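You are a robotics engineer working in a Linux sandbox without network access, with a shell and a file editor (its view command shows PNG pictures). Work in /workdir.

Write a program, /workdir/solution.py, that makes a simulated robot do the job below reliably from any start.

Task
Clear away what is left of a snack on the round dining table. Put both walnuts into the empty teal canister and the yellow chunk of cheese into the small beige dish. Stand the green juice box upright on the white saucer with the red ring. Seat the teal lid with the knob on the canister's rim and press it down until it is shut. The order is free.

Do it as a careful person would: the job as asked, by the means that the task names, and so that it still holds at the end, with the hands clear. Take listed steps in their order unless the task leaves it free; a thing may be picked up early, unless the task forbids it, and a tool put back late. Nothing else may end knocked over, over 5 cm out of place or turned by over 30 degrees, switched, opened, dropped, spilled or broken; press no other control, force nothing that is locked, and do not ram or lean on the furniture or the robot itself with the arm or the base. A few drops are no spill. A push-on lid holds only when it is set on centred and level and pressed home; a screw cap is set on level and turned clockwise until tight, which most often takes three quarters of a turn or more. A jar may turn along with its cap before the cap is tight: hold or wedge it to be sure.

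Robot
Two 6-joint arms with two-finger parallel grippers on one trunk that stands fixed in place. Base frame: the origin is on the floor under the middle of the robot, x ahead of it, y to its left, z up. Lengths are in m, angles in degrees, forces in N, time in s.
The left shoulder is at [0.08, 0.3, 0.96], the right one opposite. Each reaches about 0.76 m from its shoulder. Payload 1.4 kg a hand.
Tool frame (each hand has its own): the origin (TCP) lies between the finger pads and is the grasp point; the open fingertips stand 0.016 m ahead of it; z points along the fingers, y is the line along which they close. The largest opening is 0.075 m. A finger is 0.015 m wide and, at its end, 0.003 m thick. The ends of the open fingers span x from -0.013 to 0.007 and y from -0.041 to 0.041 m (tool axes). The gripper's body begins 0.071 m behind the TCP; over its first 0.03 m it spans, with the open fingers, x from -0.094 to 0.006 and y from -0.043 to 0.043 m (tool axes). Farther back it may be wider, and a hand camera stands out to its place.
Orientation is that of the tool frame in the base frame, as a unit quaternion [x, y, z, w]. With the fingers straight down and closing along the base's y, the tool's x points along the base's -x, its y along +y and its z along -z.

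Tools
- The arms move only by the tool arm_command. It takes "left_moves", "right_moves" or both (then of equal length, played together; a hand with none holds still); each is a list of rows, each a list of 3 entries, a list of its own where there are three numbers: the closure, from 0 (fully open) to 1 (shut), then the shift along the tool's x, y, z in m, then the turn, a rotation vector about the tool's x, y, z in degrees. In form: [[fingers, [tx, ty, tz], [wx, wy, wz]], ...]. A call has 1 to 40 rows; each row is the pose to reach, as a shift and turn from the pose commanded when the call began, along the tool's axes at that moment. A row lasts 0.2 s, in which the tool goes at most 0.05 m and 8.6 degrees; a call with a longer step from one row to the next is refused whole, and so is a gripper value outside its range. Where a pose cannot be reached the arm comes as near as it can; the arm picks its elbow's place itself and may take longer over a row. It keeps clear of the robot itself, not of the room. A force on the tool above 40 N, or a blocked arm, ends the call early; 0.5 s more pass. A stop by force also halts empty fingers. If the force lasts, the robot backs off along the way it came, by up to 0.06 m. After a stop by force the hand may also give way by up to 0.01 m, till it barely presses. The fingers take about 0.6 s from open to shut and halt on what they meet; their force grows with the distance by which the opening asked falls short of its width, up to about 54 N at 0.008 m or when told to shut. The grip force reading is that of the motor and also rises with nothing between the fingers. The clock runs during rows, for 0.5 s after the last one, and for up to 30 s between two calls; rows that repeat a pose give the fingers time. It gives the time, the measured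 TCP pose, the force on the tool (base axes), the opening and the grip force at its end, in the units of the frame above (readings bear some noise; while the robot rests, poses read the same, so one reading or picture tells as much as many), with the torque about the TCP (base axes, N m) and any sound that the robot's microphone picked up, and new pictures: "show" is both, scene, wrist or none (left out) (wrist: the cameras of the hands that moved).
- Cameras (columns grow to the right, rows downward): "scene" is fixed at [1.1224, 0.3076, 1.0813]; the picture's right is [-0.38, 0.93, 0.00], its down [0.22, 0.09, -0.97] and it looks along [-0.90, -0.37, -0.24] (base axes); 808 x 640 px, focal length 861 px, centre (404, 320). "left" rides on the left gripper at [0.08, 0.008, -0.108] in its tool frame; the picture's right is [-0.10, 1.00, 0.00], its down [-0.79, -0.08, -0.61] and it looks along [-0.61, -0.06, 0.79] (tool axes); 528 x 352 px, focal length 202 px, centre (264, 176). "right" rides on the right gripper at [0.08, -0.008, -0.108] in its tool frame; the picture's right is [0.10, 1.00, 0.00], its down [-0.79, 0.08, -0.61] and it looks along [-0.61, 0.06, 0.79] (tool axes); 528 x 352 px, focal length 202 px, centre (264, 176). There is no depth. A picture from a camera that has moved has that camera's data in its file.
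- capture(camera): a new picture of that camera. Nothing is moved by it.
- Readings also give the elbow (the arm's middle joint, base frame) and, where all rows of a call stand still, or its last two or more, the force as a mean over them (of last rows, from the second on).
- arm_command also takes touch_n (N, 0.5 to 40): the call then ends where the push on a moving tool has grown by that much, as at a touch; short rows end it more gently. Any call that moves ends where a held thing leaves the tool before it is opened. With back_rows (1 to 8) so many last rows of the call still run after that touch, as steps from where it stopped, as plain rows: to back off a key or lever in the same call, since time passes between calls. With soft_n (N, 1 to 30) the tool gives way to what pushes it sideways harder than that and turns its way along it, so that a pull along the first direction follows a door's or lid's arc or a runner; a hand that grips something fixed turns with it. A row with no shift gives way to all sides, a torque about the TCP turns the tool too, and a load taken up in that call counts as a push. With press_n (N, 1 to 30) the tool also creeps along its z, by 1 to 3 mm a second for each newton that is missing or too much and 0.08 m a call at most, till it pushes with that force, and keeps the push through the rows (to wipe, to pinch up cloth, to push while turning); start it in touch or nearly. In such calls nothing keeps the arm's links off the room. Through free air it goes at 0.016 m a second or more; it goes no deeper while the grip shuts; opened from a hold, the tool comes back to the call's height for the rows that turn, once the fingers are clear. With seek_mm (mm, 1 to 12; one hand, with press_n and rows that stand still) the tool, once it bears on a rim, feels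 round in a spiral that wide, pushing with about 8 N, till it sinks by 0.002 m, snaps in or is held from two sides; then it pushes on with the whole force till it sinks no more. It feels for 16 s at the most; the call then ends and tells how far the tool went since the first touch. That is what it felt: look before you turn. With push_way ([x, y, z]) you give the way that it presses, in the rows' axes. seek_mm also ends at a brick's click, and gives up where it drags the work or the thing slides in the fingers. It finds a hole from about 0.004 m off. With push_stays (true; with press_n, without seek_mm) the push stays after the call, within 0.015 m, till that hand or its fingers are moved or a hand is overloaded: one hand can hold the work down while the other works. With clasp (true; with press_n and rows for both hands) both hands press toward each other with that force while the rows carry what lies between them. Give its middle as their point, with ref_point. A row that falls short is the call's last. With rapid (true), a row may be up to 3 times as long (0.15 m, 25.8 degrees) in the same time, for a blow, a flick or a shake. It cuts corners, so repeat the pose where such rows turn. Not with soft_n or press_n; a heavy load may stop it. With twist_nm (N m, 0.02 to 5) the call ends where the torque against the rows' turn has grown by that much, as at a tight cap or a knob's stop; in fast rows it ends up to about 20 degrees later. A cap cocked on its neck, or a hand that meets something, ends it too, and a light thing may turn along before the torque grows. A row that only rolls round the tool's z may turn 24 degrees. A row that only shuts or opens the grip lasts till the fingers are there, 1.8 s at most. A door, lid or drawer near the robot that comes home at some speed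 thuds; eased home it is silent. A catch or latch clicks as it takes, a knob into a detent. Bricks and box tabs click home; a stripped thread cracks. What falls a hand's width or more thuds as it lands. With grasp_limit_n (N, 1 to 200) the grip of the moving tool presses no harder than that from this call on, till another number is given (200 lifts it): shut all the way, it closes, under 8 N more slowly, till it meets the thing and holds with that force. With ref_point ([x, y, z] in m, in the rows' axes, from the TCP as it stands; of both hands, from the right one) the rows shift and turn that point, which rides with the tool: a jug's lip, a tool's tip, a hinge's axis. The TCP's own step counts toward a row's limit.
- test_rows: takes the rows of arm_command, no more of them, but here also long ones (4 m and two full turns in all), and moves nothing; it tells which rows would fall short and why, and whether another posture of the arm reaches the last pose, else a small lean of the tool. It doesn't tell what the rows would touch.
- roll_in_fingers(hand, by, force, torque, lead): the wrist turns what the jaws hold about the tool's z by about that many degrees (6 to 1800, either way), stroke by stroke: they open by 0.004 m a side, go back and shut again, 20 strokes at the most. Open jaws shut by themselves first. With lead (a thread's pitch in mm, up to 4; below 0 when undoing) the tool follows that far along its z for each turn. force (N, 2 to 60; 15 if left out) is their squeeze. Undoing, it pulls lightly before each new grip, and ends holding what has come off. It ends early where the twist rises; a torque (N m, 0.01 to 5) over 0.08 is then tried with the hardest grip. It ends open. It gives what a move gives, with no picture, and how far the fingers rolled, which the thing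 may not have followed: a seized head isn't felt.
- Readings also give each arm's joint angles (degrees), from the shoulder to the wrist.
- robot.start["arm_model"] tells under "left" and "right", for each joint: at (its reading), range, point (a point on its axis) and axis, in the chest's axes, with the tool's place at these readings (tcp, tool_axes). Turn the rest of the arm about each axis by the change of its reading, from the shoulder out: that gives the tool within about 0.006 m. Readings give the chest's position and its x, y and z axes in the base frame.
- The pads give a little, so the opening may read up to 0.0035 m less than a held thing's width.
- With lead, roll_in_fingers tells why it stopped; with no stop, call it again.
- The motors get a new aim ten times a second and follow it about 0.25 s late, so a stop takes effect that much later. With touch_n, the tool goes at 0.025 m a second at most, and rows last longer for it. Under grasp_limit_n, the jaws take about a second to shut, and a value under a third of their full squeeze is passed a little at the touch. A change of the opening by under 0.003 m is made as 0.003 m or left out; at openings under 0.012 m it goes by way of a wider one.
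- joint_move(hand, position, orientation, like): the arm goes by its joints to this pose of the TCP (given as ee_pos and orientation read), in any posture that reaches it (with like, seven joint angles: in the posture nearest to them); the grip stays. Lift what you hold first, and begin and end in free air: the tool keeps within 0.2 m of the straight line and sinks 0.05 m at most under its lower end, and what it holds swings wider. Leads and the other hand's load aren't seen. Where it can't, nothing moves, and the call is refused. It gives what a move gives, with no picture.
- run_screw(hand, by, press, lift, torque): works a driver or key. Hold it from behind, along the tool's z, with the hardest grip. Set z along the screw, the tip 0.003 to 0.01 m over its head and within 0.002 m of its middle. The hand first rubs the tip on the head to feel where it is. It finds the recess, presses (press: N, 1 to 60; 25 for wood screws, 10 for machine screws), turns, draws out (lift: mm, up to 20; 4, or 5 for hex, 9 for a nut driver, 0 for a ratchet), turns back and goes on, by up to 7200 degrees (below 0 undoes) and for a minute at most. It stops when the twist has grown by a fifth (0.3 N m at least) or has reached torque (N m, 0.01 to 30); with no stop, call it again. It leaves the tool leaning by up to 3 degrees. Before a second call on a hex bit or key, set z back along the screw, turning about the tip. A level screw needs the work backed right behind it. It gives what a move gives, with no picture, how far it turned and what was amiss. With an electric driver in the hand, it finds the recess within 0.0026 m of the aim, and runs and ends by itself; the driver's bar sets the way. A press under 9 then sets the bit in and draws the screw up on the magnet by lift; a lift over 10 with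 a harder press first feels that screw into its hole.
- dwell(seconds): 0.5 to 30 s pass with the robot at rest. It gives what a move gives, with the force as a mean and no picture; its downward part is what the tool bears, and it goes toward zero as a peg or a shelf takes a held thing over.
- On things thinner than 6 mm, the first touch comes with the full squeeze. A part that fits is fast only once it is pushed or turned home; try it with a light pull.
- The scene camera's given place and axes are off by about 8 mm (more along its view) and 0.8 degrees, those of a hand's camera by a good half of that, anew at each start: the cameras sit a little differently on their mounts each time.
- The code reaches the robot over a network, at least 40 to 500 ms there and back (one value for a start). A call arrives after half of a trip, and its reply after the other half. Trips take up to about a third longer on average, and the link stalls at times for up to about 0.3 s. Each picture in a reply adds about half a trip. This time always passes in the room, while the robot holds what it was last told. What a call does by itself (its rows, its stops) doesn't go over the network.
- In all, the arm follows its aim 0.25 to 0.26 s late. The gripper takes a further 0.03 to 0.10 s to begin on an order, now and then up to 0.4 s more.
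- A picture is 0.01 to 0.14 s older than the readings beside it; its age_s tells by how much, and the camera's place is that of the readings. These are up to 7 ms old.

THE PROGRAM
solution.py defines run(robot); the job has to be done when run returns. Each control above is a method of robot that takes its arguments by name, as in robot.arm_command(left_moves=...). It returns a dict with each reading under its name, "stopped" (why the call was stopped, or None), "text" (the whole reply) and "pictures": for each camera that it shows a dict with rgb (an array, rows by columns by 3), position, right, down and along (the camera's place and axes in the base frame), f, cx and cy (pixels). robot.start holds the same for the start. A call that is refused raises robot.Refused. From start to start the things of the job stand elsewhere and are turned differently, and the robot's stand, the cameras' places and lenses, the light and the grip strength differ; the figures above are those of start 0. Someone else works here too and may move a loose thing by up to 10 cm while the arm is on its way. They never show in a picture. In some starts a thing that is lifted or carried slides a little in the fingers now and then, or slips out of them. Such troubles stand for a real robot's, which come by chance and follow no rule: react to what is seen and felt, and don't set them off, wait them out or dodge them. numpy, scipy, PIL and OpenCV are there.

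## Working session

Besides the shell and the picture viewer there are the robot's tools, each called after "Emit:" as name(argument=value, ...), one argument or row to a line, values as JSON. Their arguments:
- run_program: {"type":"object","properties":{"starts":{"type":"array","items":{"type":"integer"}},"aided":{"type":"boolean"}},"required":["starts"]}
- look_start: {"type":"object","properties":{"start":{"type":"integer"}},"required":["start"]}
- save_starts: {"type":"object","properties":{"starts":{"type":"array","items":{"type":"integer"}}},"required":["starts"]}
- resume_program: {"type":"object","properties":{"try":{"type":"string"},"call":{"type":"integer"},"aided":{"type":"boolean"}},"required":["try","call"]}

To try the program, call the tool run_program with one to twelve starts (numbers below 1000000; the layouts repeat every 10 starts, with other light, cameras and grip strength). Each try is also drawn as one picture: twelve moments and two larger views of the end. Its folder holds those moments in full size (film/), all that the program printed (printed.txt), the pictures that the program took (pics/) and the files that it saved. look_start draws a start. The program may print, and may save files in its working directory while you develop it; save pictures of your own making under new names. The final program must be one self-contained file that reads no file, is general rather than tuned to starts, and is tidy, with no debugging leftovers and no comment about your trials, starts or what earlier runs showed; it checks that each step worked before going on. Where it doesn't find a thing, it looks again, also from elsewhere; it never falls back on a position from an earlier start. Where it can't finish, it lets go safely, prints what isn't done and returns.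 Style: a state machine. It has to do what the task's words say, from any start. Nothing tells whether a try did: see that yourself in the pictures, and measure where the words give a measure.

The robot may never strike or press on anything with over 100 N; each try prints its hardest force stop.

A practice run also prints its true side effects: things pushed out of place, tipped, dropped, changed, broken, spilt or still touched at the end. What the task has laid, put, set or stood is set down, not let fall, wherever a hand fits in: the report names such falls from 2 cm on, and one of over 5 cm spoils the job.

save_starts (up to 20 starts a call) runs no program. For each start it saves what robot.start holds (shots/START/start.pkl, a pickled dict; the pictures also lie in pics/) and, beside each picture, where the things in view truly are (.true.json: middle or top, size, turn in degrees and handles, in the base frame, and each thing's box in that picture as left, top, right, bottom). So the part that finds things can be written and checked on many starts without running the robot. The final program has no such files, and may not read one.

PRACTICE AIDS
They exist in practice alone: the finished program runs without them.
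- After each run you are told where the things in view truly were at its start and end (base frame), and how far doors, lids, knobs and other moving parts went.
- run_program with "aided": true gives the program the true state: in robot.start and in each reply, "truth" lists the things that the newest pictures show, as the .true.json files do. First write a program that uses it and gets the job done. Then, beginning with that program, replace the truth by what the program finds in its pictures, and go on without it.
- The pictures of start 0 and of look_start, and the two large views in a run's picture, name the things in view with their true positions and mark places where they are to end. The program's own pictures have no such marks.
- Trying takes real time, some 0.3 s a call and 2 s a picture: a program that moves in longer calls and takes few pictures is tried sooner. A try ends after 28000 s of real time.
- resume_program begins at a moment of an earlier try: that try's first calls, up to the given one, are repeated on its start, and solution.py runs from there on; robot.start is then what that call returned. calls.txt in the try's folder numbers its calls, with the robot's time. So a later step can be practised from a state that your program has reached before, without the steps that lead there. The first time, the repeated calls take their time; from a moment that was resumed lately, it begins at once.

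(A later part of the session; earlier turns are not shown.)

```bash
cd /workdir/dev; cat src/20_vision.py
```

```text
# ------------------------------------------------------------------ vision

FARTHEST = 0.86     # things beyond this x are out of the arms' way
BEHIND_ALL = 9.0


def colour_masks(rgb):
    """Masks of the colours of the things, white-balanced on the gripper's grey body."""
    smooth = cv2.GaussianBlur(rgb, (0, 0), 0.8)
    rows, columns = smooth.shape[:2]
    body = smooth[int(0.84 * rows):int(0.94 * rows), int(0.38 * columns):int(0.62 * columns)]
    level = np.log((smooth + 3) / (np.median(body.reshape(-1, 3), axis=0) + 3))
    light = level[..., 1]
    red, blue = level[..., 0] - light, level[..., 2] - light
    glaring = smooth[..., :2].min(axis=2) > 228
    masks = {
        "teal": (red < -0.22) & (blue > 0.4 * red) & (light > -0.25),
        "steel": (red < 0.12) & (blue > -0.15) & (light < 0.15) & ((light < -0.25) | (red > -0.22)),
        "green": (red < -0.15) & (blue <= 0.4 * red) & (blue < -0.15) & ~glaring,
        "yellow": (blue < np.where(glaring, -0.16, -0.3)) & (red > -0.2) & (red < -0.36 * blue) & (light > 0.3),
        "nut": (red > 0.1) & (red >= -0.36 * blue) & np.where(light > 0.35, (blue < -0.16) & (red < -1.3 * blue),
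                                                              (blue < -0.26) & (red < -blue)),
        "pale": (light > 0.5) & (np.abs(red) < 0.16) & (blue > -0.3),
        "wood": (red > 0.17) & (red >= -1.3 * blue) & (light < 0.6),
        "grey": (np.abs(red) < 0.14) & (np.abs(blue) < 0.16) & (light < 0.5),
    }
    masks["yellow"] &= ~masks["green"]
    masks["tin"] = masks["teal"] | masks["steel"]
    masks["label"] = masks["pale"] | masks["grey"]
    masks["carton"] = filled_hulls(masks["green"])
    masks["print"] = masks["carton"] | masks["label"]
    return {name: mask.astype(np.float32) for name, mask in masks.items()}, red


def filled_hulls(mask):
    """The mask with each of its patches grown to its convex hull, print and labels included."""
    joined = cv2.morphologyEx(mask.astype(np.uint8), cv2.MORPH_CLOSE, np.ones((7, 7), np.uint8))
    filled = np.zeros_like(joined)
    for contour in cv2.findContours(joined, cv2.RETR_EXTERNAL, cv2.CHAIN_APPROX_SIMPLE)[0]:
        cv2.fillConvexPoly(filled, cv2.convexHull(contour), 1)
    return filled > 0


class Camera:
    def __init__(self, pose, focal, centre):
        self.pose, self.focal, self.centre = pose, focal, centre

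    def project(self, points):
        """Pixels and depths of points."""
        local = (points - self.pose[:3, 3]) @ self.pose[:3, :3]
        return self.focal * local[:, :2] / np.maximum(local[:, 2:], 1e-3) + self.centre, local[:, 2]

    def on_plane(self, pixels, height):
        """Where the pixels' rays meet a level plane; far away where they miss it."""
        rays = np.c_[(pixels - self.centre) / self.focal, np.ones(len(pixels))] @ self.pose[:3, :3].T
        return self.pose[:3, 3] + rays * ((height - self.pose[2, 3]) / np.minimum(rays[:, 2], -1e-3))[:, None]

    def outline(self, points, most=60):
        """Points on the outline of a convex shape, with their pixels and outward normals."""
        pixels, depth = self.project(points)
        ahead = np.flatnonzero(depth > 0.02)
        if len(ahead) < 3:
            return np.zeros((0, 3)), np.zeros((0, 2)), np.zeros((0, 2))
        first = ahead[cv2.convexHull(pixels[ahead].astype(np.float32), returnPoints=False).ravel()]
        second = np.roll(first, -1)
        sides = pixels[second] - pixels[first]
        lengths = np.linalg.norm(sides, axis=1) + 1e-9
        near = np.abs(pixels[first] + sides / 2 - self.centre).max(axis=1) < 2 * self.centre[0]
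        ends = np.r_[0, np.cumsum(lengths * near)]
        marks = np.arange(0, ends[-1] - 0.01, max(2.5, ends[-1] / most))
        side = np.searchsorted(ends, marks, "right") - 1
        a, b = first[side], second[side]
        share = (marks - ends[side]) / lengths[side]
        share = (share * depth[a] / (share * depth[a] + (1 - share) * depth[b]))[:, None]
        spots = points[a] * (1 - share) + points[b] * share
        return spots, self.project(spots)[0], np.c_[sides[side, 1], -sides[side, 0]] / lengths[side, None]


@dataclass
class Edges:
    """Edge pixels matched to points of a body's outline, which are given in its own frame."""
    points: np.ndarray
    pixels: np.ndarray
    normals: np.ndarray
    roughness: np.ndarray

    @staticmethod
    def joined(pieces):
        return Edges(*(np.concatenate(columns) for columns in zip(*pieces)))

    def errors(self, camera, pose, slack=0.0):
        """Errors in pixels, their robust weights, and their slopes for steps of camera and body."""
        points = transform(pose, self.points)
        pixels, depth = camera.project(points)
        error = ((pixels - self.pixels) * self.normals).sum(axis=1)
        outward = ((pixels - camera.centre) * self.normals).sum(axis=1)
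        slope = np.c_[camera.focal * self.normals, -outward] / depth[:, None] @ camera.pose[:3, :3].T
        spread = 0.5 ** 2 + (camera.focal * self.roughness / depth) ** 2 + slack ** 2
        weight = 1 / spread / (1 + error ** 2 / (2 * spread)) ** 2
        return (error, weight, -np.c_[slope, cross(points - camera.pose[:3, 3], slope)],
                np.c_[slope, cross(points - pose[:3, 3], slope)])


@dataclass(eq=False)
class Body:
    """A thing at one place: its best pose, and what is known of that without pictures."""
    kind: Kind
    pose: np.ndarray
    spread: np.ndarray      # standard deviations of a step from the anchor
    axes: np.ndarray = field(default_factory=EYE.copy)
    anchor: np.ndarray = None
    support: int = 1        # pictures that showed it, less those that should have and did not

    def __post_init__(self):
        self.anchor = self.pose.copy()

    def information(self):
        axes = np.kron(np.eye(2), self.axes)
        return axes @ np.diag(self.spread ** -2.0) @ axes.T


def standing(kind, pose, spread=0.05):
    """A body that stands level at a known height."""
    return Body(kind, pose, np.array([spread, spread, 1e-5, 1e-5, 1e-5, 1.0 if kind.period else 1e-5]))


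class View(Camera):
    """A picture from a hand's camera."""

    def __init__(self, picture, pose):
        super().__init__(pose, picture["f"], np.array([picture["cx"], picture["cy"]]) - 0.5)
        self.rgb = picture["rgb"].astype(np.float32)
        self.masks, self.redness = colour_masks(self.rgb)
        self.hand = np.zeros(self.redness.shape, bool)      # pixels of the hand and its load
        self.front = np.full(self.redness.shape, BEHIND_ALL, np.float32)    # rank of the nearest known thing

    @staticmethod
    def sample(image, pixels, method=cv2.INTER_LINEAR):
        """Values of an image at pixels in an array of rows; zero outside the picture."""
        pixels = pixels.astype(np.float32)
        return cv2.remap(image, pixels[..., 0], pixels[..., 1], method)

    def rank(self, kind, pose):
        """A thing's place in the order from near to far; what bears others lies behind them."""
        if kind is TABLE:
            return BEHIND_ALL
        return 1 + flat_distance(self.pose, pose) - (pose[2, 3] - TABLE_Z) + (kind.radius if kind.floor else 0.0)

    def is_open(self, pixels, rank):
        """Which pixels are in the picture and not covered by anything nearer."""
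        return self.sample(self.front, pixels, cv2.INTER_NEAREST) > rank - 0.02

    def area(self, points, margin=0):
        """Mask of the pixels that a convex shape covers."""
        mask = np.zeros(self.hand.shape, np.uint8)
        pixels, depth = self.project(points)
        if (depth > 0.01).sum() > 2:
            hull = cv2.convexHull(np.round(pixels[depth > 0.01]).astype(np.int32))
            cv2.fillConvexPoly(mask, hull, 1)
            if margin:
                cv2.polylines(mask, [hull], True, 1, 2 * margin)
        return mask > 0

    def silhouette(self, body, margin):
        return np.any([self.area(transform(body.pose, part.points), margin) for part in body.kind.parts], axis=0)

    def hide_hand(self, tool, gap):
        for sign in (1, -1):
            finger = finger_points(gap, sign)
            finger = finger[finger[:, 0] > np.interp(finger[:, 2], [-0.07, -0.02, 0.016], [-0.03, -0.04, -0.01])]
            for piece in (finger[finger[:, 2] > -0.02], finger[finger[:, 2] < -0.01]):
                self.hand |= self.area(transform(tool, piece), 2)
        self.hand |= self.area(transform(tool, lattice((-0.094, -0.05, -0.12), (0.01, 0.05, -0.053), 0.2)), 2)
        self.arrange([])

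    def hide_load(self, body):
        self.hand |= self.silhouette(body, 3)
        self.arrange([])

    def arrange(self, bodies):
        """Note which of these bodies is in front at each pixel."""
        self.front = np.where(self.hand, 0.0, BEHIND_ALL).astype(np.float32)
        for body in bodies:
            area = self.silhouette(body, 1)
            self.front[area] = np.minimum(self.front[area], self.rank(body.kind, body.pose))

    def find_edges(self, pixels, normals, colour, reach, rank):
        """Where the colour ends along each normal, and whether it clearly does."""
        steps = np.arange(-reach - 3, reach + 3.1, 0.5)
        lines = pixels[:, None] + steps[None, :, None] * normals[:, None]
        inside = self.sample(self.masks[colour], lines)
        middles = np.arange(6, len(steps) - 6)
        kernel = np.r_[[0.2] * 4, 0.3, 0.1, 0, -0.1, -0.3, [-0.2] * 4]
        drop = np.lib.stride_tricks.sliding_window_view(inside, 13, axis=1) @ kernel
        best = np.argmax(drop - 0.15 * np.abs(steps[middles]) / reach, axis=1)
        rows = np.arange(len(pixels))
        window = lines[rows[:, None], middles[best, None] + np.arange(-6, 7)]
        rgb = self.sample(self.rgb, window)
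        inner, outer = rgb[:, 1:4].mean(axis=1), rgb[:, -4:-1].mean(axis=1)
        fall = -np.diff(np.einsum("nkc,nc->nk", rgb, inner - outer), axis=1)
        fall = np.maximum(fall - 0.4 * fall.max(axis=1, keepdims=True), 0)
        offset = fall @ (np.arange(12) - 5.5) / 2 / (fall.sum(axis=1) + 1e-9)
        crisp = np.linalg.norm(inner - outer, axis=1) > 0.08 * np.linalg.norm(inner + outer, axis=1)
        clear = (drop[rows, best] > 0.75) & crisp & self.is_open(window, rank).all(axis=1)
        return pixels + (steps[middles[best]] + offset)[:, None] * normals, clear

    def outlines(self, body):
        """Each part that faces the camera, with its outline."""
        for part in body.kind.parts:
            points = transform(body.pose, part.points)
            sight = self.pose[:3, 3] - points.mean(axis=0)
            if part.facing is None or sight @ body.pose[:3, :3] @ part.facing > 0.15 * np.linalg.norm(sight):
                spots, pixels, normals = self.outline(points, 150 if body.kind is TABLE else 60)
                if len(spots):
                    yield part, spots, pixels, normals

    def match(self, body, reach):
        pieces = [(np.zeros((0, 3)), np.zeros((0, 2)), np.zeros((0, 2)), np.zeros(0))]
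        for part, spots, pixels, normals in self.outlines(body):
            found, clear = self.find_edges(pixels, normals, part.colour, reach, self.rank(body.kind, body.pose))
            pieces.append((transform(inverse(body.pose), spots[clear]), (found - part.halo * normals)[clear],
                           normals[clear], np.full(clear.sum(), part.roughness)))
        return Edges.joined(pieces)

    def align(self, bodies, reach, camera_covariance=None, match=None):
        """Move the bodies, and the camera if it is uncertain, until the outlines lie on edges."""
        match = match or self.match
        expected = self.pose.copy()
        camera_information = np.eye(6) * 1e12 if camera_covariance is None else np.linalg.inv(camera_covariance)
        reaches = [r for r in (24, 16, 11, 7, 4) if r <= reach] + [3, 2]
        for width in reaches:
            edges = [match(body, width) for body in bodies]
            for _ in range(3):
                size = 6 + 6 * len(bodies)
                normal, gradient = np.zeros((size, size)), np.zeros(size)
                normal[:6, :6] = camera_information
                gradient[:6] = camera_information @ step_between(expected, self.pose)
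                for index, (body, edge) in enumerate(zip(bodies, edges)):
                    own = np.arange(6) + 6 + 6 * index
                    error, weight, by_camera, by_body = edge.errors(self, body.pose, (width - 2) / 3)
                    accumulate(normal, gradient, np.r_[:6, own], np.c_[by_camera, by_body], error, weight)
                    normal[np.ix_(own, own)] += body.information()
                    gradient[own] += body.information() @ step_between(body.anchor, body.pose)
                step = -np.linalg.solve(normal, gradient).reshape(-1, 6)
                self.pose = nudged(self.pose, step[0])
                for body, own_step in zip(bodies, step[1:]):
                    body.pose = nudged(body.pose, own_step)
        return normal

    def coverage(self, kind, pose, colour=None):
        """Share of a thing that is in view, and the share of its colour inside and just outside it."""
        _, pixels, normals = self.outline(transform(pose, kind.parts[0].points), 32)
        if len(pixels) < 6:
            return 0.0, 0.0, 0.0
        middle = pixels.mean(axis=0)
        size = np.linalg.norm(pixels - middle, axis=1).mean()
        rings = np.array([middle + share * (pixels - middle) for share in (0.3, 0.6, 0.85)]
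                         + [pixels + max(2.5, share * size) * normals for share in (0.12, 0.3)])
        seen = self.is_open(rings, self.rank(kind, pose))
        hits = self.sample(self.masks[colour or kind.fill], rings) * seen
        return (seen[2].mean(), hits[:3].sum() / (seen[:3].sum() + 2), hits[3:].sum() / (seen[3:].sum() + 2))

    def likeness(self, kind, pose):
        in_view, inside, outside = self.coverage(kind, pose)
        return (inside - outside) * min(1.0, 0.5 + in_view)

    def edge_counts(self, body):
        """How many points of a body's outline lie on an edge, are in view, and stand out in colour."""
        in_view = distinct = 0
        for part, _, pixels, normals in self.outlines(body):
            beside = np.array([pixels - 3 * normals, pixels + 3 * normals])
            seen = self.is_open(beside, self.rank(body.kind, body.pose)).all(axis=0)
            in_view += seen.sum()
            distinct += (seen & (self.sample(self.masks[part.colour], beside)[1] < 0.5)).sum()
        edges = self.match(body, 3)
        error = edges.errors(self, body.pose)[0]
        tolerance = 0.9 + self.focal * edges.roughness / self.project(transform(body.pose, edges.points))[1]
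        return (1 / (1 + (error / tolerance) ** 4)).sum(), in_view, distinct

    def agreement(self, body):
        matched, in_view, _ = self.edge_counts(body)
        return matched - 0.3 * (in_view - matched)

    def own_colours(self, body):
        """Share of a body that is in view, and the share of that which has its colours."""
        return self.coverage(body.kind, body.pose, "print" if body.kind is JUICE else None)[:2]

    def confirms(self, body):
        """Whether what the picture shows of a known body fits it."""
        matched, _, distinct = self.edge_counts(body)
        return matched > max(8, 0.7 * body.kind.clarity * distinct) and self.own_colours(body)[1] > 0.65

    def refutes(self, body):
        """Whether the picture shows something else in a body's place."""
        in_view, inside = self.own_colours(body)
        bare = self.coverage(body.kind, body.pose, "wood")[1]
        return in_view > 0.25 and bare > 0.55 or in_view > 0.6 and inside < 0.1

    def reveals(self, body):
        """Whether the picture by itself is proof of a body: its colour inside, and edges all along it."""
        in_view, inside, outside = self.coverage(body.kind, body.pose)
        if in_view < 0.5 or inside < 0.7 or inside - outside < 0.35:
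            return False
        matched, expected, _ = self.edge_counts(body)
        if matched < body.kind.clarity * expected:
            return False
        return body.kind not in (SAUCER, DOILY) or self.shows_red_ring(body.pose) == (body.kind is SAUCER)

    def shows_red_ring(self, pose):
        radius, height = SAUCER_RING
        rings = np.array([self.project(transform(pose, lathe([(radius + extra, height)])))[0]
                          for extra in (-0.015, -0.002, 0, 0.002)])
        seen = self.is_open(rings, self.rank(SAUCER, pose)).all(axis=0)
        red = self.sample(self.redness, rings)
        pale = self.sample(self.masks["pale"], rings)[0] > 0.5
        line = (red[1:].max(axis=0) - red[0] > 0.08) & pale
        return (line & seen).sum() > 0.6 * max(seen.sum(), 10)

    def candidates(self, kind, table, free):
        """Likely poses on the table for a kind of thing among the free pixels, best first."""
        colour = "teal" if kind is CANISTER else kind.fill
        mask = cv2.erode(((self.masks[colour] > 0) & free).astype(np.uint8), np.ones((3, 3), np.uint8))
        count, labels = cv2.connectedComponents(mask)
        shape = kind.parts[0].points
        found = []
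        for label in range(1, count):
            pixels = np.argwhere(labels == label)[:, ::-1]
            if len(pixels) < 12:
                continue
            pixels = np.vstack([pixels.mean(axis=0), pixels[np.linspace(0, len(pixels) - 1, 60).astype(int)]])
            spots = self.on_plane(pixels, TABLE_Z + (shape[:, 2].min() + shape[:, 2].max()) / 2)[:, :2]
            spots = spots[(np.linalg.norm(spots - table.pose[:2, 3], axis=1) < TABLE_RADIUS) & (spots[:, 0] < FARTHEST)]
            spots = spots[np.sort(np.unique(np.round(spots / (0.5 * kind.radius)), axis=0, return_index=True)[1])]
            scores = [self.likeness(kind, on_table(*spot)) for spot in spots]
            if scores and max(scores) > 0.15:
                found.append(self.climb(kind, spots[np.argmax(scores)]))
        return [pose for score, pose in sorted(found, key=lambda entry: -entry[0]) if score > 0.35]

    def climb(self, kind, spot):
        """Pattern search for the place and yaw at which a thing is most like the picture."""
        place = np.r_[spot, 0.0]
        score = self.likeness(kind, on_table(*place))
        for size in (0.4, 0.4, 0.2, 0.2, 0.1, 0.1):
            moves = [kind.radius * size * np.array([x, y, 0]) for x, y in product((-1, 0, 1), repeat=2) if x or y]
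            moves += [UP * kind.period * k / 6 for k in range(1, 6) if kind.period]
            scores = [self.likeness(kind, on_table(*place + move)) for move in moves]
            if max(scores) > score:
                place, score = place + moves[np.argmax(scores)], max(scores)
        return score, on_table(*place)

    def fit_standing(self, kind, pose):
        """The best fit of a standing thing near a pose, trying several yaws."""
        bodies = [standing(kind, pose @ make_pose(np.zeros(3), turn(UP * kind.period * k / 6)))
                  for k in range(6 if kind.period else 1)]
        for body in bodies:
            self.align([body], 7)
        return max(bodies, key=self.agreement)


def accumulate(normal, gradient, columns, slopes, errors, weights):
    """Add weighted errors to the normal equations of a least-squares problem."""
    weighted = slopes * weights[:, None]
    normal[np.ix_(columns, columns)] += weighted.T @ slopes
    gradient[columns] += weighted.T @ errors


def locate_camera(pictures, mount):
    """A camera's pose in the tool frame, with its information, from how it sees the open fingers."""
    view = View(dict(pictures[0], rgb=np.mean([picture["rgb"] for picture in pictures], axis=0)), mount)
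    fingers = [(FINGER_OUTLINE + [0, FULL_GAP / 2, 0]) * [1, sign, 1] for sign in (1, -1)]
    spots, ahead, signs = [], [], []
    for sign, finger in zip((1, -1), fingers):
        for a, b in zip(finger, finger[1:]):
            for share in np.linspace(0, 1, 2 + int(np.linalg.norm(b - a) / 0.003))[1:-1]:
                spots.append(a + share * (b - a))
                ahead.append(b)
                signs.append(sign)
    spots, ahead, signs = np.array(spots), np.array(ahead), np.array(signs)

    def outline():
        pixels = view.project(spots)[0]
        along = view.project(ahead)[0] - pixels
        along *= (signs / np.linalg.norm(along, axis=1))[:, None]
        return pixels, np.c_[-along[:, 1], along[:, 0]]

    def contrast(shift):
        view.pose = shifted(mount, shift)
        pixels, normals = outline()
        grey = view.sample(view.masks["grey"], np.array([pixels + k * normals for k in (-6, -3, 3, 6)]))
        return grey[:2].sum() - grey[2:].sum()

    def match(_, reach):
        pixels, normals = outline()
        found, clear = view.find_edges(pixels, normals, "grey", reach, 1.0)
        return Edges(spots[clear], found[clear], normals[clear], np.zeros(clear.sum()))

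    view.pose = shifted(mount, max(lattice((-0.016,) * 3, (0.016,) * 3, 0.002), key=contrast))
    hand = Body(None, np.eye(4), np.full(6, 1e-6))
    normal = view.align([hand], 7, np.diag([0.006] * 3 + [0.007] * 3) ** 2, match)
    return view.pose, normal[:6, :6]
```

```bash
cd /workdir/dev; cat src/30_arm.py src/35_motion.py src/40_world.py
```

```text
# -------------------------------------------------------------------- arms

JOINTS = [0, 1, 3, 4, 5, 6]     # the readings also list a joint that these arms lack
LINK_MASSES = (0.0, 1.2, 0.85, 0.45, 0.35, 0.6)
STIFFNESS = np.array([80, 65, 80, 11, 11, 11])     # N m per radian
FRICTION_LAG = np.radians([0.15, 0.55, 0.4, 0.32, 0.28, 0.3])
# An arm's errors: its base's pose, each joint's zero, gain and give under load, its camera's pose.
BASE, ZERO, GAIN, GIVE, MOUNT = (slice(6 * k, 6 * k + 6) for k in range(5))
ERROR_SPREAD = np.r_[[0.008] * 3, [0.008] * 3, [0.01, 0.02, 0.02, 0.04, 0.04, 0.04], [0.012] * 6,
                     [1e-5, 0.003, 0.003, 0.01, 0.01, 0.01], [0.006] * 3, [0.007] * 3]
# What that model leaves over in the hand's pose from one picture to the next.
WOBBLE_SPREAD = np.r_[[0.0008] * 3, [0.002] * 3]


class Chain:
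    """Kinematics of one arm, as read and as it truly stands."""

    def __init__(self, start, side):
        model = start["arm_model"][side]
        chest = make_pose(start["chest position"], np.array(start["chest axes"]).T)
        self.home = np.radians(np.array(model["at"])[JOINTS])
        self.limits = np.radians(np.array(model["range"])[JOINTS]).T
        self.pivots = transform(chest, np.array(model["point"])[JOINTS])
        self.axes = np.array(model["axis"])[JOINTS] @ chest[:3, :3].T
        self.axes /= np.linalg.norm(self.axes, axis=1, keepdims=True)
        self.home_tool = chest @ make_pose(model["tcp"], Rotation.from_matrix(np.array(model["tool_axes"]).T).as_matrix())
        self.errors = np.zeros(len(ERROR_SPREAD))
        self.payload = (0.0, np.zeros(3))       # mass, and its middle in the tool frame

    def forward(self, angles, base=np.eye(4)):
        """The tool's pose and the joints' pivots and axes."""
        rotation, shift = base[:3, :3], base[:3, 3]
        pivots, axes = np.empty((6, 3)), np.empty((6, 3))
        for k in range(6):
            pivots[k], axes[k] = rotation @ self.pivots[k] + shift, rotation @ self.axes[k]
            rotation = rotation @ turn(self.axes[k] * (angles[k] - self.home[k]))
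            shift = pivots[k] - rotation @ self.pivots[k]
        return make_pose(shift, rotation) @ self.home_tool, pivots, axes

    def give(self, angles, press):
        """By how much the joints yield to the payload's weight, less a force with which it presses down."""
        mass, middle = self.payload
        tool, pivots, axes = self.forward(angles)
        return (cross(transform(tool, middle) - pivots, (press - 9.81 * mass) * UP) * axes).sum(axis=1) / STIFFNESS

    def loads(self, angles):
        """Torque of the arm's and the payload's weight about each joint."""
        tool, pivots, axes = self.forward(angles)
        middles = (pivots + np.vstack([pivots[1:], tool[:3, 3]])) / 2
        middles = np.vstack([middles, transform(tool, self.payload[1])])
        masses = np.r_[LINK_MASSES, self.payload[0]][:, None]
        beyond = np.triu(np.ones((6, 7)))
        moments = beyond @ (masses * middles) - beyond @ masses * pivots
        return (cross(moments, -9.81 * UP) * axes).sum(axis=1)

    def true_forward(self, angles, loads=None):
        loads = self.loads(angles) if loads is None else loads
        shoulder = make_pose(self.pivots[0])
        base = nudged(shoulder, self.errors[BASE]) @ inverse(shoulder)
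        errors = self.errors
        return self.forward(angles + errors[ZERO] + errors[GAIN] * (angles - self.home) + errors[GIVE] * loads, base)

    def solve(self, target, angles, true=True):
        """Joint angles near the given ones that bring the tool to a pose, or None."""
        last = np.inf
        for _ in range(25):
            tool, pivots, axes = self.true_forward(angles) if true else self.forward(angles)
            error = step_between(tool, target) * [1, 1, 1, 0.2, 0.2, 0.2]
            size = np.linalg.norm(error)
            if size < 3e-5:
                return angles
            if size > 0.97 * last:
                break
            last = size
            slopes = np.c_[cross(axes, tool[:3, 3] - pivots), 0.2 * axes].T
            step = np.linalg.solve(slopes.T @ slopes + 2e-5 * np.eye(6), slopes.T @ error)
            angles = np.clip(angles + step * min(1.0, 0.5 / np.abs(step).max()), *self.limits)
        return None

    def guess(self, target):
        """A posture to start from when solving for a pose that is far from the present one."""
        bearing = np.arctan2(*(target[:3, 3] - self.pivots[0])[1::-1])
        return np.clip([-bearing, 0.8, 1.4, 0.6, np.pi / 2, wrapped(yaw_of(target) - bearing)], *self.limits)

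    def room(self, angles):
        """How far the nearest joint is from its stop; a straight elbow counts as one."""
        return min((angles - self.limits[0] - [0, 0, 0.2, 0, 0.3, 0]).min(),
                   (self.limits[1] - angles - [0, 0, 0, 0, 0.3, 0]).min())


class Stopped(Exception):
    """A move could not be made, or ended early."""


class Arm:
    """One arm with its gripper and camera."""

    def __init__(self, robot, side):
        self.robot, self.side = robot, side
        self.sign = 1 if side == "left" else -1
        self.chain = Chain(robot.start, side)
        self.closure = self.press = 0.0
        self.heard = ""
        self.wobble = np.zeros(6)
        self.read(robot.start)
        self.command = None     # the pose last commanded, where it is known
        picture = robot.start["pictures"][side]
        axes = Rotation.from_matrix(np.c_[picture["right"], picture["down"], picture["along"]]).as_matrix()
        self.mount = inverse(self.chain.forward(self.angles)[0]) @ make_pose(picture["position"], axes)
        self.mount_information = np.diag(ERROR_SPREAD[MOUNT] ** -2)

    def error_information(self):
        information = np.diag(ERROR_SPREAD ** -2)
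        information[MOUNT, MOUNT] = self.mount_information
        return information

    def read(self, reply):
        """Take over a reply's readings; the tool's position refines the rounded joint angles."""
        angles = np.radians(np.array(reply[f"{self.side}_joint angles"])[JOINTS])
        tool, pivots, axes = self.chain.forward(angles)
        slopes = cross(axes, tool[:3, 3] - pivots).T
        miss = np.array(reply[f"{self.side}_ee_pos"]) - tool[:3, 3]
        self.angles = angles + slopes.T @ np.linalg.solve(slopes @ slopes.T + 0.03 * EYE, miss)
        self.gap = reply[f"{self.side}_finger_gap"]
        self.force = np.array(reply[f"{self.side}_force"])
        self.heard += str(reply.get("heard") or "")

    @property
    def tool(self):
        """The best estimate of where the tool truly is."""
        return shifted(self.chain.true_forward(self.angles)[0], self.wobble[:3])

    def solve(self, target, angles=None):
        return self.chain.solve(shifted(target, -self.wobble[:3]), self.angles if angles is None else angles)

    def send(self, rows, **options):
        try:
            reply = self.robot.arm_command(**{f"{self.side}_moves": rows}, **options)
        except self.robot.Refused as refusal:
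            raise Stopped(str(refusal)) from refusal
        self.read(reply)
        return reply

    def jump(self, angles):
        """Go through free air to a posture, which also makes the commanded pose known."""
        pose = self.chain.forward(angles)[0]
        try:
            reply = self.robot.joint_move(
                hand=self.side, position=pose[:3, 3].tolist(),
                orientation=Rotation.from_matrix(pose[:3, :3]).as_quat().tolist(),
                like=np.insert(np.degrees(angles), 2, 0.0).tolist())
        except self.robot.Refused as refusal:
            raise Stopped(str(refusal)) from refusal
        self.read(reply)
        self.command = None if reply["stopped"] else pose
        if reply["stopped"]:
            raise Stopped(reply["stopped"])

    def slide(self, shift, speed=0.015):
        """Shift the tool in base axes from wherever it is commanded; for leaving a contact."""
        local = self.tool[:3, :3].T @ shift
        count = int(np.ceil(np.linalg.norm(shift) / speed))
        self.command, self.press = None, 0.0
        self.send([[self.closure, (local * k / count).tolist(), [0, 0, 0]] for k in range(1, count + 1)])

    def follow(self, poses, press=0.0):
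        """Pass through true poses, one a row, leading each joint by what load and friction hold back.

        The force with which the load is pressed straight down changes evenly to the given one.
        """
        if self.command is None:
            self.jump(self.angles)
        commanded = self.chain.solve(self.command, self.angles, true=False)
        lead = np.zeros(6) if commanded is None else commanded - self.angles + self.chain.give(self.angles, self.press)
        angles, commands = self.angles, []
        for pose, force in zip(poses, np.linspace(self.press, press, len(poses) + 1)[1:]):
            following = self.solve(pose, angles)
            if following is None:
                raise Stopped("out of reach")
            change = following - angles
            # A joint that lags by more than is usual keeps its lead for a short way.
            excess = np.clip(lead * np.sign(change) - FRICTION_LAG, 0, 3 * FRICTION_LAG)
            most = FRICTION_LAG + excess * np.exp(-np.abs(change) / 0.04)
            lead = np.clip(lead + np.sign(change) * np.maximum(np.abs(change) - 6e-4, 0) * 6, -most, most)
            commands.append(self.chain.forward(following + lead - self.chain.give(following, force))[0])
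            angles = following
        self.press = press
        for first in range(0, len(commands), 40):
            steps = [inverse(self.command) @ pose for pose in commands[first:first + 40]]
            reply = self.send([[self.closure, step[:3, 3].tolist(), np.degrees(turn_vector(step[:3, :3])).tolist()]
                               for step in steps])
            self.command = None if reply["stopped"] else self.command @ steps[-1]
            if reply["stopped"]:
                raise Stopped(reply["stopped"])

    def settle(self, target, tolerance):
        """Correct what is left between the tool and a pose close by."""
        for _ in range(6):
            miss = step_between(self.tool, target)
            if np.linalg.norm(miss[:3]) < tolerance and np.linalg.norm(miss[3:]) < 0.015:
                break
            self.follow([target])

    def set_fingers(self, gap, force=200.0, rows=1):
        """Move the fingers to an opening, pressing no harder than a force."""
        self.closure = float(np.clip(1 - gap / FULL_GAP, 0, 1))
        return self.send([[self.closure, [0, 0, 0], [0, 0, 0]]] * rows, grasp_limit_n=force)

    def photograph(self):
        """A picture taken at rest, and the arm's state for it."""
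        self.read(self.robot.dwell(seconds=0.5))
        picture = self.robot.capture(camera=self.side)["pictures"][self.side]
        lens = Camera(None, picture["f"], np.array([picture["cx"], picture["cy"]]) - 0.5)
        return Shot(self, self.angles, self.chain.loads(self.angles), self.gap, lens), picture


# ------------------------------------------------------------- world model

ESTABLISHED = 3     # pictures after which a body counts as really there


@dataclass(eq=False)
class Shot:
    """What is kept of a picture: the arm's reading and the edges of each body seen."""
    arm: object
    angles: np.ndarray
    loads: np.ndarray
    gap: float
    lens: Camera
    wobble: np.ndarray = field(default_factory=lambda: np.zeros(6))
    sightings: dict = field(default_factory=dict)

    def tool(self):
        return nudged(self.arm.chain.true_forward(self.angles, self.loads)[0], self.wobble)

    def view(self, picture):
        view = View(picture, self.camera()[0].pose)
        view.hide_hand(self.tool(), self.gap)
        return view

    def camera(self):
        """The camera, and how its pose changes with the arm's errors and with the wobble."""
        chain = self.arm.chain
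        tool, pivots, axes = chain.true_forward(self.angles, self.loads)
        tool = nudged(tool, self.wobble)
        pose = tool @ nudged(self.arm.mount, chain.errors[MOUNT])

        def about(centre):
            return np.block([[EYE, cross(EYE, pose[:3, 3] - centre).T], [np.zeros((3, 3)), EYE]])

        joints = np.c_[cross(axes, pose[:3, 3] - pivots), axes].T
        slopes = np.hstack([about(pivots[0]), joints, joints * (self.angles - chain.home), joints * self.loads,
                            np.kron(np.eye(2), tool[:3, :3]), about(tool[:3, 3])])
        return Camera(pose, self.lens.focal, self.lens.centre), slopes


class World:
    """Where the things are and how the arms err, adjusted together over all pictures."""

    def __init__(self, arms):
        self.arms = arms
        self.shots = []
        self.table = None
        self.things = []
        self.stock = {kind: 2 if kind in (WALNUT, DOILY) else 1 for kind in KINDS}     # how many should be in sight
        self.covariances = {}

    def all(self, kind):
        """The bodies of a kind, the best supported first."""
        return sorted((body for body in self.things if body.kind is kind), key=lambda body: -body.support)

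    def best(self, kind):
        return self.all(kind)[:self.stock[kind]]

    def one(self, kind):
        return next(iter(self.best(kind)), None)

    def missing(self):
        return [kind for kind in KINDS if kind is not DOILY and len(self.all(kind)) < self.stock[kind]]

    def bearers(self, thing):
        """The saucer or dish that a thing is on or in, if any."""
        return [body for body in self.things if body.kind.floor and body is not thing
                and flat_distance(body.pose, thing.pose) < 0.8 * body.kind.radius]

    def forget(self, body):
        self.things = [other for other in self.things if other is not body]

    def begin(self, photographs):
        """Go through the first pictures twice: to learn the arms' errors, then to find the things."""
        self.covariances = {arm: np.linalg.inv(arm.error_information()) for arm in self.arms}
        self.find_table([shot.view(picture) for shot, picture in photographs])
        for shot, picture in photographs:
            self.observe(shot, shot.view(picture), (CANISTER, LID, SAUCER, DISH))
        for shot, picture in photographs:
            self.shots.remove(shot)
            self.observe(shot, shot.view(picture))
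        self.things = [body for kind in KINDS for body in self.best(kind) if kind is not DOILY or body.support > 1]

    def find_table(self, views):
        """Place the table's disc where it covers the most wood and the least of anything else."""
        pixels = lattice((8, 8), np.array(views[0].hand.shape[::-1]) - 8, 16)
        spots, votes = [], []
        for view in views:
            spots.append(view.on_plane(pixels, TABLE_Z)[:, :2])
            votes.append((view.sample(view.masks["wood"], pixels[None])[0] - 0.35)
                         * view.is_open(pixels[None], BEHIND_ALL)[0])
        spots, votes = np.vstack(spots), np.concatenate(votes)
        middle = max(lattice((0.5, -0.5), (1.1, 0.5), 0.0125),
                     key=lambda centre: votes[np.linalg.norm(spots - centre, axis=1) < TABLE_RADIUS].sum())
        self.table = standing(TABLE, on_table(*middle), 0.03)

    def aim(self, view, covariance):
        """Turn an uncertain camera until the known things fall on their colours."""
        probes = []
        for body in self.things:
            shape = body.kind.parts[0].points
            inner = shape.mean(axis=0) + 0.7 * (shape - shape.mean(axis=0))[::max(1, len(shape) // 16)]
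            probes.append((transform(body.pose, inner), body.kind.fill, 1.0))
        for extra, worth in ((-0.015, 3.0), (0.015, -3.0)):
            probes.append((transform(self.table.pose, lathe([(TABLE_RADIUS + extra, 0)], 90)), "wood", worth))
        expected, generator = view.pose, np.random.default_rng(0)

        def agreement(step):
            view.pose = nudged(expected, step)
            return sum(worth * view.sample(view.masks[colour], view.project(points)[0][None]).mean()
                       for points, colour, worth in probes)

        best = np.zeros(6)
        for scale in (1.0, 0.5, 0.25, 0.12):
            steps = best + scale * generator.multivariate_normal(np.zeros(6), covariance, 200)
            best = max([best, *steps], key=agreement)
        return nudged(expected, best)

    def observe(self, shot, view, kinds=KINDS):
        """Take in a picture; return the things that it shows."""
        camera, slopes = shot.camera()
        covariance = (slopes[:, :-6] @ self.covariances[shot.arm] @ slopes[:, :-6].T
                      + slopes[:, -6:] @ np.diag(4 * WOBBLE_SPREAD ** 2) @ slopes[:, -6:].T)
        view.pose = camera.pose
        blur = view.focal * np.sqrt(np.diag(covariance)[3:].max())
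        if blur > 3:
            view.pose = self.aim(view, covariance)
        view.arrange(self.things)
        known = [self.table] + [body for body in self.things if view.own_colours(body)[1] > 0.5]
        trials = [Body(body.kind, body.pose, np.minimum(body.spread, [0.002] * 3 + [0.1] * 3)) for body in known]
        view.align(trials, 11 if blur > 1.5 else 4, covariance)
        seen = {body: trial for body, trial in zip(known, trials) if body is self.table or view.confirms(trial)}
        self.review(view, seen)
        for kind in kinds:
            if sum(body.kind is kind and body.support >= ESTABLISHED for body in seen) < self.stock[kind]:
                self.search(kind, view, seen)
        view.arrange(self.things)
        if blur > 3:
            view.align(list(seen.values()), 7, covariance)
        shot.sightings = {body: view.match(trial, 2) for body, trial in seen.items()}
        self.shots.append(shot)
        self.adjust(view.focal * 0.01 if blur > 3 else 1.0)
        view.pose = shot.camera()[0].pose
        return [body for body in seen if body is not self.table]

    def review(self, view, seen):
        """Count the picture for or against each body, and drop those that are not there."""
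        for body in self.things:
            if body in seen:
                body.support = min(body.support + view.reveals(seen[body]), 3 * ESTABLISHED)
            elif view.refutes(body):
                body.support = 0
            elif body.support < ESTABLISHED and view.own_colours(body)[0] > 0.85:
                body.support -= 1
        self.things = [body for body in self.things if body.support > 0]

    def search(self, kind, view, seen):
        """Find things of a kind afresh; add the new ones, and move known ones that fit much better there."""
        others = [body for body in self.things if body.kind is not kind or body in seen and body.support >= ESTABLISHED]
        view.arrange(others)
        free = ~view.hand
        for body in others:
            free &= ~(view.silhouette(body, 2) & (view.masks[body.kind.fill] > 0 if body.kind.floor else True))
        for old in self.all(kind):
            if old not in seen and min(view.own_colours(old)) > 0.5:
                body = view.fit_standing(kind, old.pose)
                if view.confirms(body) and view.agreement(body) > max(view.agreement(old), 0) + 8:
                    self.relocate(old, body.pose)
                    seen[old] = standing(kind, body.pose, 0.01)
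        for pose in view.candidates(kind, self.table, free)[:4]:
            floors = [bearer.kind.floor for bearer in self.bearers(Body(kind, pose, None))] if kind.grip else []
            body = view.fit_standing(kind, shifted(pose, UP * max(floors, default=0.0)))
            if not view.reveals(body) or self.is_impossible(body, seen):
                continue
            old = next((old for old in self.all(kind) if flat_distance(old.pose, body.pose) < 1.5 * kind.radius), None)
            if old is None:
                self.things.append(body)
            elif view.agreement(body) > 1.3 * max(view.agreement(seen.get(old, old)), 0) + 6:
                self.relocate(old, body.pose)
            else:
                continue
            seen[old or body] = standing(kind, body.pose, 0.01)

    def relocate(self, body, pose):
        """Give a body a new pose; earlier pictures keep a copy at the old one."""
        former = replace(body)
        for shot in self.shots:
            if body in shot.sightings:
                shot.sightings[former] = shot.sightings.pop(body)
        body.pose = body.anchor = pose

    def is_impossible(self, body, seen):
        """Whether a body would be off the table, inside one in the picture, or far from where its like are."""
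        others = [other for other in seen if other.kind not in (TABLE, body.kind)
                  and not (other.kind.floor and body.kind.grip or other.kind.grip and body.kind.floor)]
        sure = [other for other in self.all(body.kind) if other.support >= ESTABLISHED]
        return (flat_distance(body.pose, self.table.pose) > TABLE_RADIUS - 0.5 * body.kind.radius
                or any(flat_distance(body.pose, other.pose) < 0.7 * (body.kind.radius + other.kind.radius)
                       for other in others)
                or len(sure) >= self.stock[body.kind]
                and all(other in seen or flat_distance(body.pose, other.pose) > 0.14 for other in sure))

    def adjust(self, slack):
        """Least squares for the arms' errors, each shot's wobble and all bodies' poses."""
        bodies = list(dict.fromkeys(body for shot in self.shots for body in shot.sightings))
        columns, size = {}, 0
        for owner in [*self.arms, *self.shots, *bodies]:
            width = len(ERROR_SPREAD) if owner in self.arms else 6
            columns[owner], size = np.arange(size, size + width), size + width
        for width in (4 * slack, 2 * slack, slack, 0.0, 0.0):
            normal, gradient = np.zeros((size, size)), np.zeros(size)
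            priors = [(arm, arm.error_information(), arm.chain.errors) for arm in self.arms]
            priors += [(shot, np.diag(WOBBLE_SPREAD ** -2), shot.wobble) for shot in self.shots]
            priors += [(body, body.information(), step_between(body.anchor, body.pose)) for body in bodies]
            for owner, information, offset in priors:
                normal[np.ix_(columns[owner], columns[owner])] = information
                gradient[columns[owner]] = information @ offset
            for shot in self.shots:
                camera, slopes = shot.camera()
                for body, edges in shot.sightings.items():
                    error, weight, by_camera, by_body = edges.errors(camera, body.pose, width)
                    accumulate(normal, gradient, np.r_[columns[shot.arm], columns[shot], columns[body]],
                               np.c_[by_camera @ slopes, by_body], error, weight)
            step = -np.linalg.solve(normal, gradient)
            for arm in self.arms:
                arm.chain.errors += step[columns[arm]]
            for shot in self.shots:
                shot.wobble += step[columns[shot]]
            for body in bodies:
                body.pose = nudged(body.pose, step[columns[body]])
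        # With the table held, the covariance tells how well a picture can be foreseen.
        normal[columns[self.table], columns[self.table]] += 1e6
        covariance = np.linalg.inv(normal)
        self.covariances = {arm: covariance[np.ix_(columns[arm], columns[arm])] for arm in self.arms}
```

```bash
cd /workdir/dev; cat src/50_plan.py
```

```text
# ---------------------------------------------------------------- planning

WANTED_CLEARANCE = 0.03
LEAST_CLEARANCE = 0.005
LEAST_ROOM = 0.06
LIFT = 0.03
TILTS = np.radians([0, 10, 18, 25, 32, 39, 45])
YAWS = np.radians(np.arange(-180, 180, 15))


@dataclass
class Load:
    """A thing in the fingers, with its pose in the tool frame."""
    kind: Kind
    grip: np.ndarray
    width: float


@dataclass
class Approach:
    """The last stretch to a place where the fingers shut or open."""
    hover: np.ndarray
    goal: np.ndarray
    angles: np.ndarray      # the arm's posture at the hover pose
    gap: float
    cost: float


@dataclass
class Plan:
    arm: Arm
    thing: Body
    pick: Approach
    width: float
    cost: float
    stopover: Body = None   # a free place on the table, where no arm reaches the destination in one go


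class Obstacles:
    """The things on the table, as prisms to keep clear of."""

    def __init__(self, bodies):
        self.prisms = np.array([(*body.pose[:3, 3], yaw_of(body.pose), *solid)
                                for body in bodies for solid in body.kind.solids]).reshape(-1, 8)

    def distance(self, points, radii=0.0):
        x, y, z, yaw, length, width, rounding, height = self.prisms.T[..., None]
        dx, dy = points[:, 0] - x, points[:, 1] - y
        along = np.abs(dx * np.cos(yaw) + dy * np.sin(yaw)) - length
        across = np.abs(dy * np.cos(yaw) - dx * np.sin(yaw)) - width
        aside = np.hypot(np.maximum(along, 0), np.maximum(across, 0)) - rounding
        above = points[:, 2] - z - height
        outside = np.hypot(np.maximum(aside, 0), np.maximum(above, 0))
        return (outside + np.minimum(np.maximum(aside, above), 0) - radii).min(initial=1.0)


def distance_within(vessel, points):
    """How far points that reach into a round vessel stay from its wall and rim."""
    inward = vessel.kind.radius - 0.002 - np.linalg.norm(points[:, :2] - vessel.pose[:2, 3], axis=1)
    above = points[:, 2] - vessel.pose[2, 3] - vessel.kind.height
    return np.where(above > 0, np.hypot(above, np.maximum(inward, 0)), inward).min()


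def both_fingers(gap):
    return np.vstack([finger_points(round(gap, 3), sign) for sign in (1, -1)])


def grip_pose(thing, tool):
    """The tool, turned as it is, with its pads at the place where a thing is taken."""
    level = (tool[:3, :3] @ PAD_MIDDLE) * [1, 1, 0]
    return make_pose(transform(thing.pose, np.array(thing.kind.grip[0])) - level, tool[:3, :3])


@cache
def dip(tilt):
    """How far ahead of the canister's middle and how deep the tilted fingers safely reach into it."""
    canister, fingers = standing(CANISTER, make_pose(-UP * CANISTER.height)), both_fingers(0.045)
    for depth in (0.03, 0.025, 0.02, 0.015, 0.01, 0.005):
        room, ahead = max((distance_within(canister, transform(tool_pose([ahead, 0, -depth], 0, tilt), fingers)), ahead)
                          for ahead in np.linspace(-0.012, 0.012, 7))
        if room > 0.009:
            break
    return ahead, depth


class Planner:
    """Chooses arms, grips and routes that are in reach and keep clear of all things."""

    def __init__(self, world):
        self.world = world

    def others(self, *left_out):
        return Obstacles([body for body in self.world.things if body not in left_out])

    def clearance(self, arm, tool, angles, gap, obstacles, load=None, vessel=None):
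        """Least distance of arm, hand and load from the obstacles; fingers may enter the vessel."""
        pivots = arm.chain.forward(angles)[1]
        links = np.vstack([np.linspace(a, b, 6) for a, b in pairwise(pivots[2:])])
        bulk = np.vstack([transform(tool, HAND_BALLS[:, :3]), links])
        radii = np.r_[HAND_BALLS[:, 3], np.full(len(links), 0.045)]
        fingers = transform(tool, both_fingers(gap))
        distances = [obstacles.distance(bulk, radii), obstacles.distance(fingers),
                     (bulk[:, 2] - radii).min() - TABLE_Z]
        if load:
            points = load.kind.points()
            distances.append(obstacles.distance(transform(tool @ load.grip, points[::1 + len(points) // 100])))
        if vessel:
            distances += [Obstacles([vessel]).distance(bulk, radii), 2 * distance_within(vessel, fingers)]
        return min(distances)

    def approach(self, arm, hover, goal, gap, obstacles, load=None, vessel=None):
        """The approach from hover to goal, or None where it is out of reach or too tight."""
        angles, room, clearance = arm.chain.guess(goal), np.inf, WANTED_CLEARANCE
        for share in np.linspace(0, 1, 4):
            tool = nudged(goal, share * step_between(goal, hover))
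            angles = arm.chain.solve(tool, angles)
            if angles is None:
                return None
            room = min(room, arm.chain.room(angles))
            clearance = min(clearance, self.clearance(arm, tool, angles, gap, obstacles, load, vessel))
            if room < LEAST_ROOM or clearance < LEAST_CLEARANCE:
                return None
        cost = 0.02 / clearance + 0.12 / min(room, 0.6) + 0.15 * (angles[5] ** 2 + (angles[4] - np.pi / 2) ** 2)
        return Approach(hover, goal, angles, gap, cost)

    @staticmethod
    def grips(thing):
        """Headings of the hand that suit a thing, each with the width gripped and a cost."""
        _, along_x, along_y = thing.kind.grip
        if thing.kind is LID:
            return [(yaw, along_y, 0.0) for yaw in YAWS]
        turns = YAWS if thing.kind is WALNUT else YAWS[::6]
        return [(yaw_of(thing.pose) + yaw, np.hypot(along_x * np.sin(yaw), along_y * np.cos(yaw)),
                 0.4 * np.sin(yaw) ** 2 + 0.4 * np.sin(2 * yaw) ** 2) for yaw in turns]

    def picks(self, arm, thing, original):
        """Ways for an arm to take a thing, each with the load that it gives, best first."""
        obstacles = self.others(original, *self.world.bearers(thing))
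        point = transform(thing.pose, np.array(thing.kind.grip[0]))
        bearing = np.arctan2(*(point - arm.chain.pivots[0])[1::-1])
        rise = thing.pose[2, 3] + thing.kind.height + 0.035 - point[2]
        found = []
        for (yaw, width, cost), tilt in product(self.grips(thing), TILTS):
            if abs(wrapped(yaw - bearing)) > np.radians(110):
                continue
            goal, gap = grip_pose(thing, tool_pose(point, yaw, tilt)), min(width + 0.026, FULL_GAP)
            for back in (0.0, 0.03):
                hover = shifted(goal, UP * rise - back * heading(yaw))
                pick = self.approach(arm, hover, goal, gap, obstacles)
                if pick:
                    pick.cost += cost + 2 * (tilt - 0.25) ** 2 + 3 * back
                    found.append((pick, Load(thing.kind, inverse(goal) @ thing.pose, width)))
        return sorted(found, key=lambda entry: entry[0].cost)

    @staticmethod
    def release_poses(load, destination):
        """Hover and goal poses of the tool that put a load at its destination, each with a cost."""
        middle, rim = destination.pose[:3, 3], destination.kind.height
        if load.kind is WALNUT and destination.kind is CANISTER:
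            for yaw, tilt in product(YAWS, TILTS[1:6]):
                ahead, depth = dip(tilt)
                goal = tool_pose(middle + UP * (rim - depth) + ahead * heading(yaw), yaw, tilt)
                yield shifted(goal, UP * (depth + 0.042)), goal, 20 * (0.03 - depth)
            return
        height = LID_SEAT if destination.kind is CANISTER else destination.kind.floor
        for yaw in YAWS:
            goal = on_table(*middle[:2], yaw) @ make_pose(UP * height) @ inverse(load.grip)
            yield shifted(goal, UP * (rim - height + 0.022)), goal, 0.0

    def placings(self, arm, load, destination, moved=None):
        """Ways for an arm to put down a load, best first."""
        obstacles = self.others(moved, destination)
        bearing = np.arctan2(*(destination.pose[:3, 3] - arm.chain.pivots[0])[1::-1])
        vessel = destination if destination.kind in (CANISTER, DISH) and load.kind is not LID else None
        found = []
        for hover, goal, cost in self.release_poses(load, destination):
            if abs(wrapped(yaw_of(goal) - bearing)) < np.radians(100):
                place = self.approach(arm, hover, goal, load.width + 0.008, obstacles, load, vessel)
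                if place:
                    place.cost += cost
                    found.append(place)
        return sorted(found, key=lambda place: place.cost)

    def placing(self, arm, load, destination):
        """The best way to put down a load to which there is a route from where the arm is, or None."""
        return next((place for place in self.placings(arm, load, destination)[:6]
                     if self.route(arm, arm.tool, arm.angles, place.hover, arm.gap, load)), None)

    def plan(self, thing, destination, original=None):
        """The best way to bring a thing to a destination with one grip, or None.

        The thing may be an imagined copy of an original that stands elsewhere.
        """
        best, original = None, original or thing
        for arm in self.world.arms:
            placings = {}
            for pick, load in self.picks(arm, thing, original):
                if best and pick.cost + 0.8 > best.cost:
                    break
                tilt = 0 if destination.kind is CANISTER and thing.kind is WALNUT else round(lean_of(pick.goal), 2)
                if tilt not in placings:
                    placings[tilt] = self.placings(arm, load, destination, original)
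                for place in placings[tilt][:2]:
                    if best and pick.cost + place.cost >= best.cost:
                        break
                    lifted = shifted(pick.hover, pick.goal[:3, 3] - pick.hover[:3, 3] + UP * LIFT)
                    if self.route(arm, lifted, pick.angles, place.hover, load.width, load, [original]):
                        best = Plan(arm, thing, pick, load.width, pick.cost + place.cost)
        return best

    def free_places(self, thing, near):
        """Places on the table with room for a thing and a hand, those near a point first."""
        obstacles, table = self.others(thing), self.world.table
        rated = []
        for x, y in lattice((0.3, -0.45), (0.6, 0.45), 0.03):
            spot = standing(SPOT, on_table(x, y))
            room = min(obstacles.distance(spot.pose[None, :3, 3]),
                       TABLE_RADIUS - 0.02 - flat_distance(spot.pose, table.pose)) - thing.kind.radius
            if room > 0.02:
                rated.append((np.linalg.norm(spot.pose[:2, 3] - near[:2]) - 3 * min(room, 0.07), spot))
        return [spot for _, spot in sorted(rated, key=lambda entry: entry[0])]

    def plan_by_stopover(self, thing, destination):
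        """A way to a free place from which a second grip reaches the destination, or None."""
        between = (thing.pose[:3, 3] + destination.pose[:3, 3]) / 2 * [0.85, 0.5, 1]
        for spot in self.free_places(thing, between)[:24:3]:
            plan = self.plan(thing, spot)
            if plan and self.plan(replace(thing, pose=shifted(thing.pose, spot.pose[:3, 3] - thing.pose[:3, 3])),
                                  destination, thing):
                return replace(plan, stopover=spot)
        return None

    def route(self, arm, start, angles, end, gap, load=None, left_out=()):
        """Waypoints from one pose to another, as low as the things in between allow, or None."""
        obstacles = self.others(*left_out)
        best, best_margin = None, -np.inf
        end_angles = arm.chain.solve(end, arm.chain.guess(end))
        if end_angles is None:
            return None
        ends = [(tool[:3, 3], self.clearance(arm, tool, posture, gap, obstacles, load))
                for tool, posture in ((start, angles), (end, end_angles))]

        def margin(waypoints):
            """By how much the clearance at worst falls short of what is wanted there."""
            posture, worst = angles, 0.0
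            for a, b in pairwise(waypoints):
                step = step_between(a, b)
                count = 1 + int(max(np.linalg.norm(step[:3]) / 0.02, np.linalg.norm(step[3:]) / 0.15))
                for k in range(1, count + 1):
                    tool = nudged(a, step * k / count)
                    posture = arm.chain.solve(tool, posture)
                    if posture is None or arm.chain.room(posture) < min(0.0, arm.chain.room(angles)):
                        return -np.inf
                    clearance = self.clearance(arm, tool, posture, gap, obstacles, load)
                    wanted = min(WANTED_CLEARANCE, *(there + 0.2 * np.linalg.norm(tool[:3, 3] - place) - 0.002
                                                     for place, there in ends))
                    worst = min(worst, clearance - wanted)
                    if worst <= best_margin or clearance < min(LEAST_CLEARANCE, wanted):
                        return -np.inf
            return worst

        def raised(pose, height, back):
            inward = (arm.chain.pivots[0] - pose[:3, 3]) * [1, 1, 0]
            return shifted(pose, UP * max(0.0, height - pose[2, 3]) + back * inward / np.linalg.norm(inward))

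        lowest = max(start[2, 3], end[2, 3]) if load else TABLE_Z + 0.18
        for height in np.arange(lowest, max(lowest + 0.01, TABLE_Z + 0.28), 0.025):
            for first, last in ((0, 0), (0.05, 0), (0, 0.05), (0.05, 0.05), (0.11, 0.11)):
                waypoints = [start, raised(start, height, first), raised(end, height, last), end]
                worst = margin(waypoints)
                if worst > best_margin:
                    best, best_margin = waypoints, worst
                if best_margin >= 0:
                    return best
        return best
```

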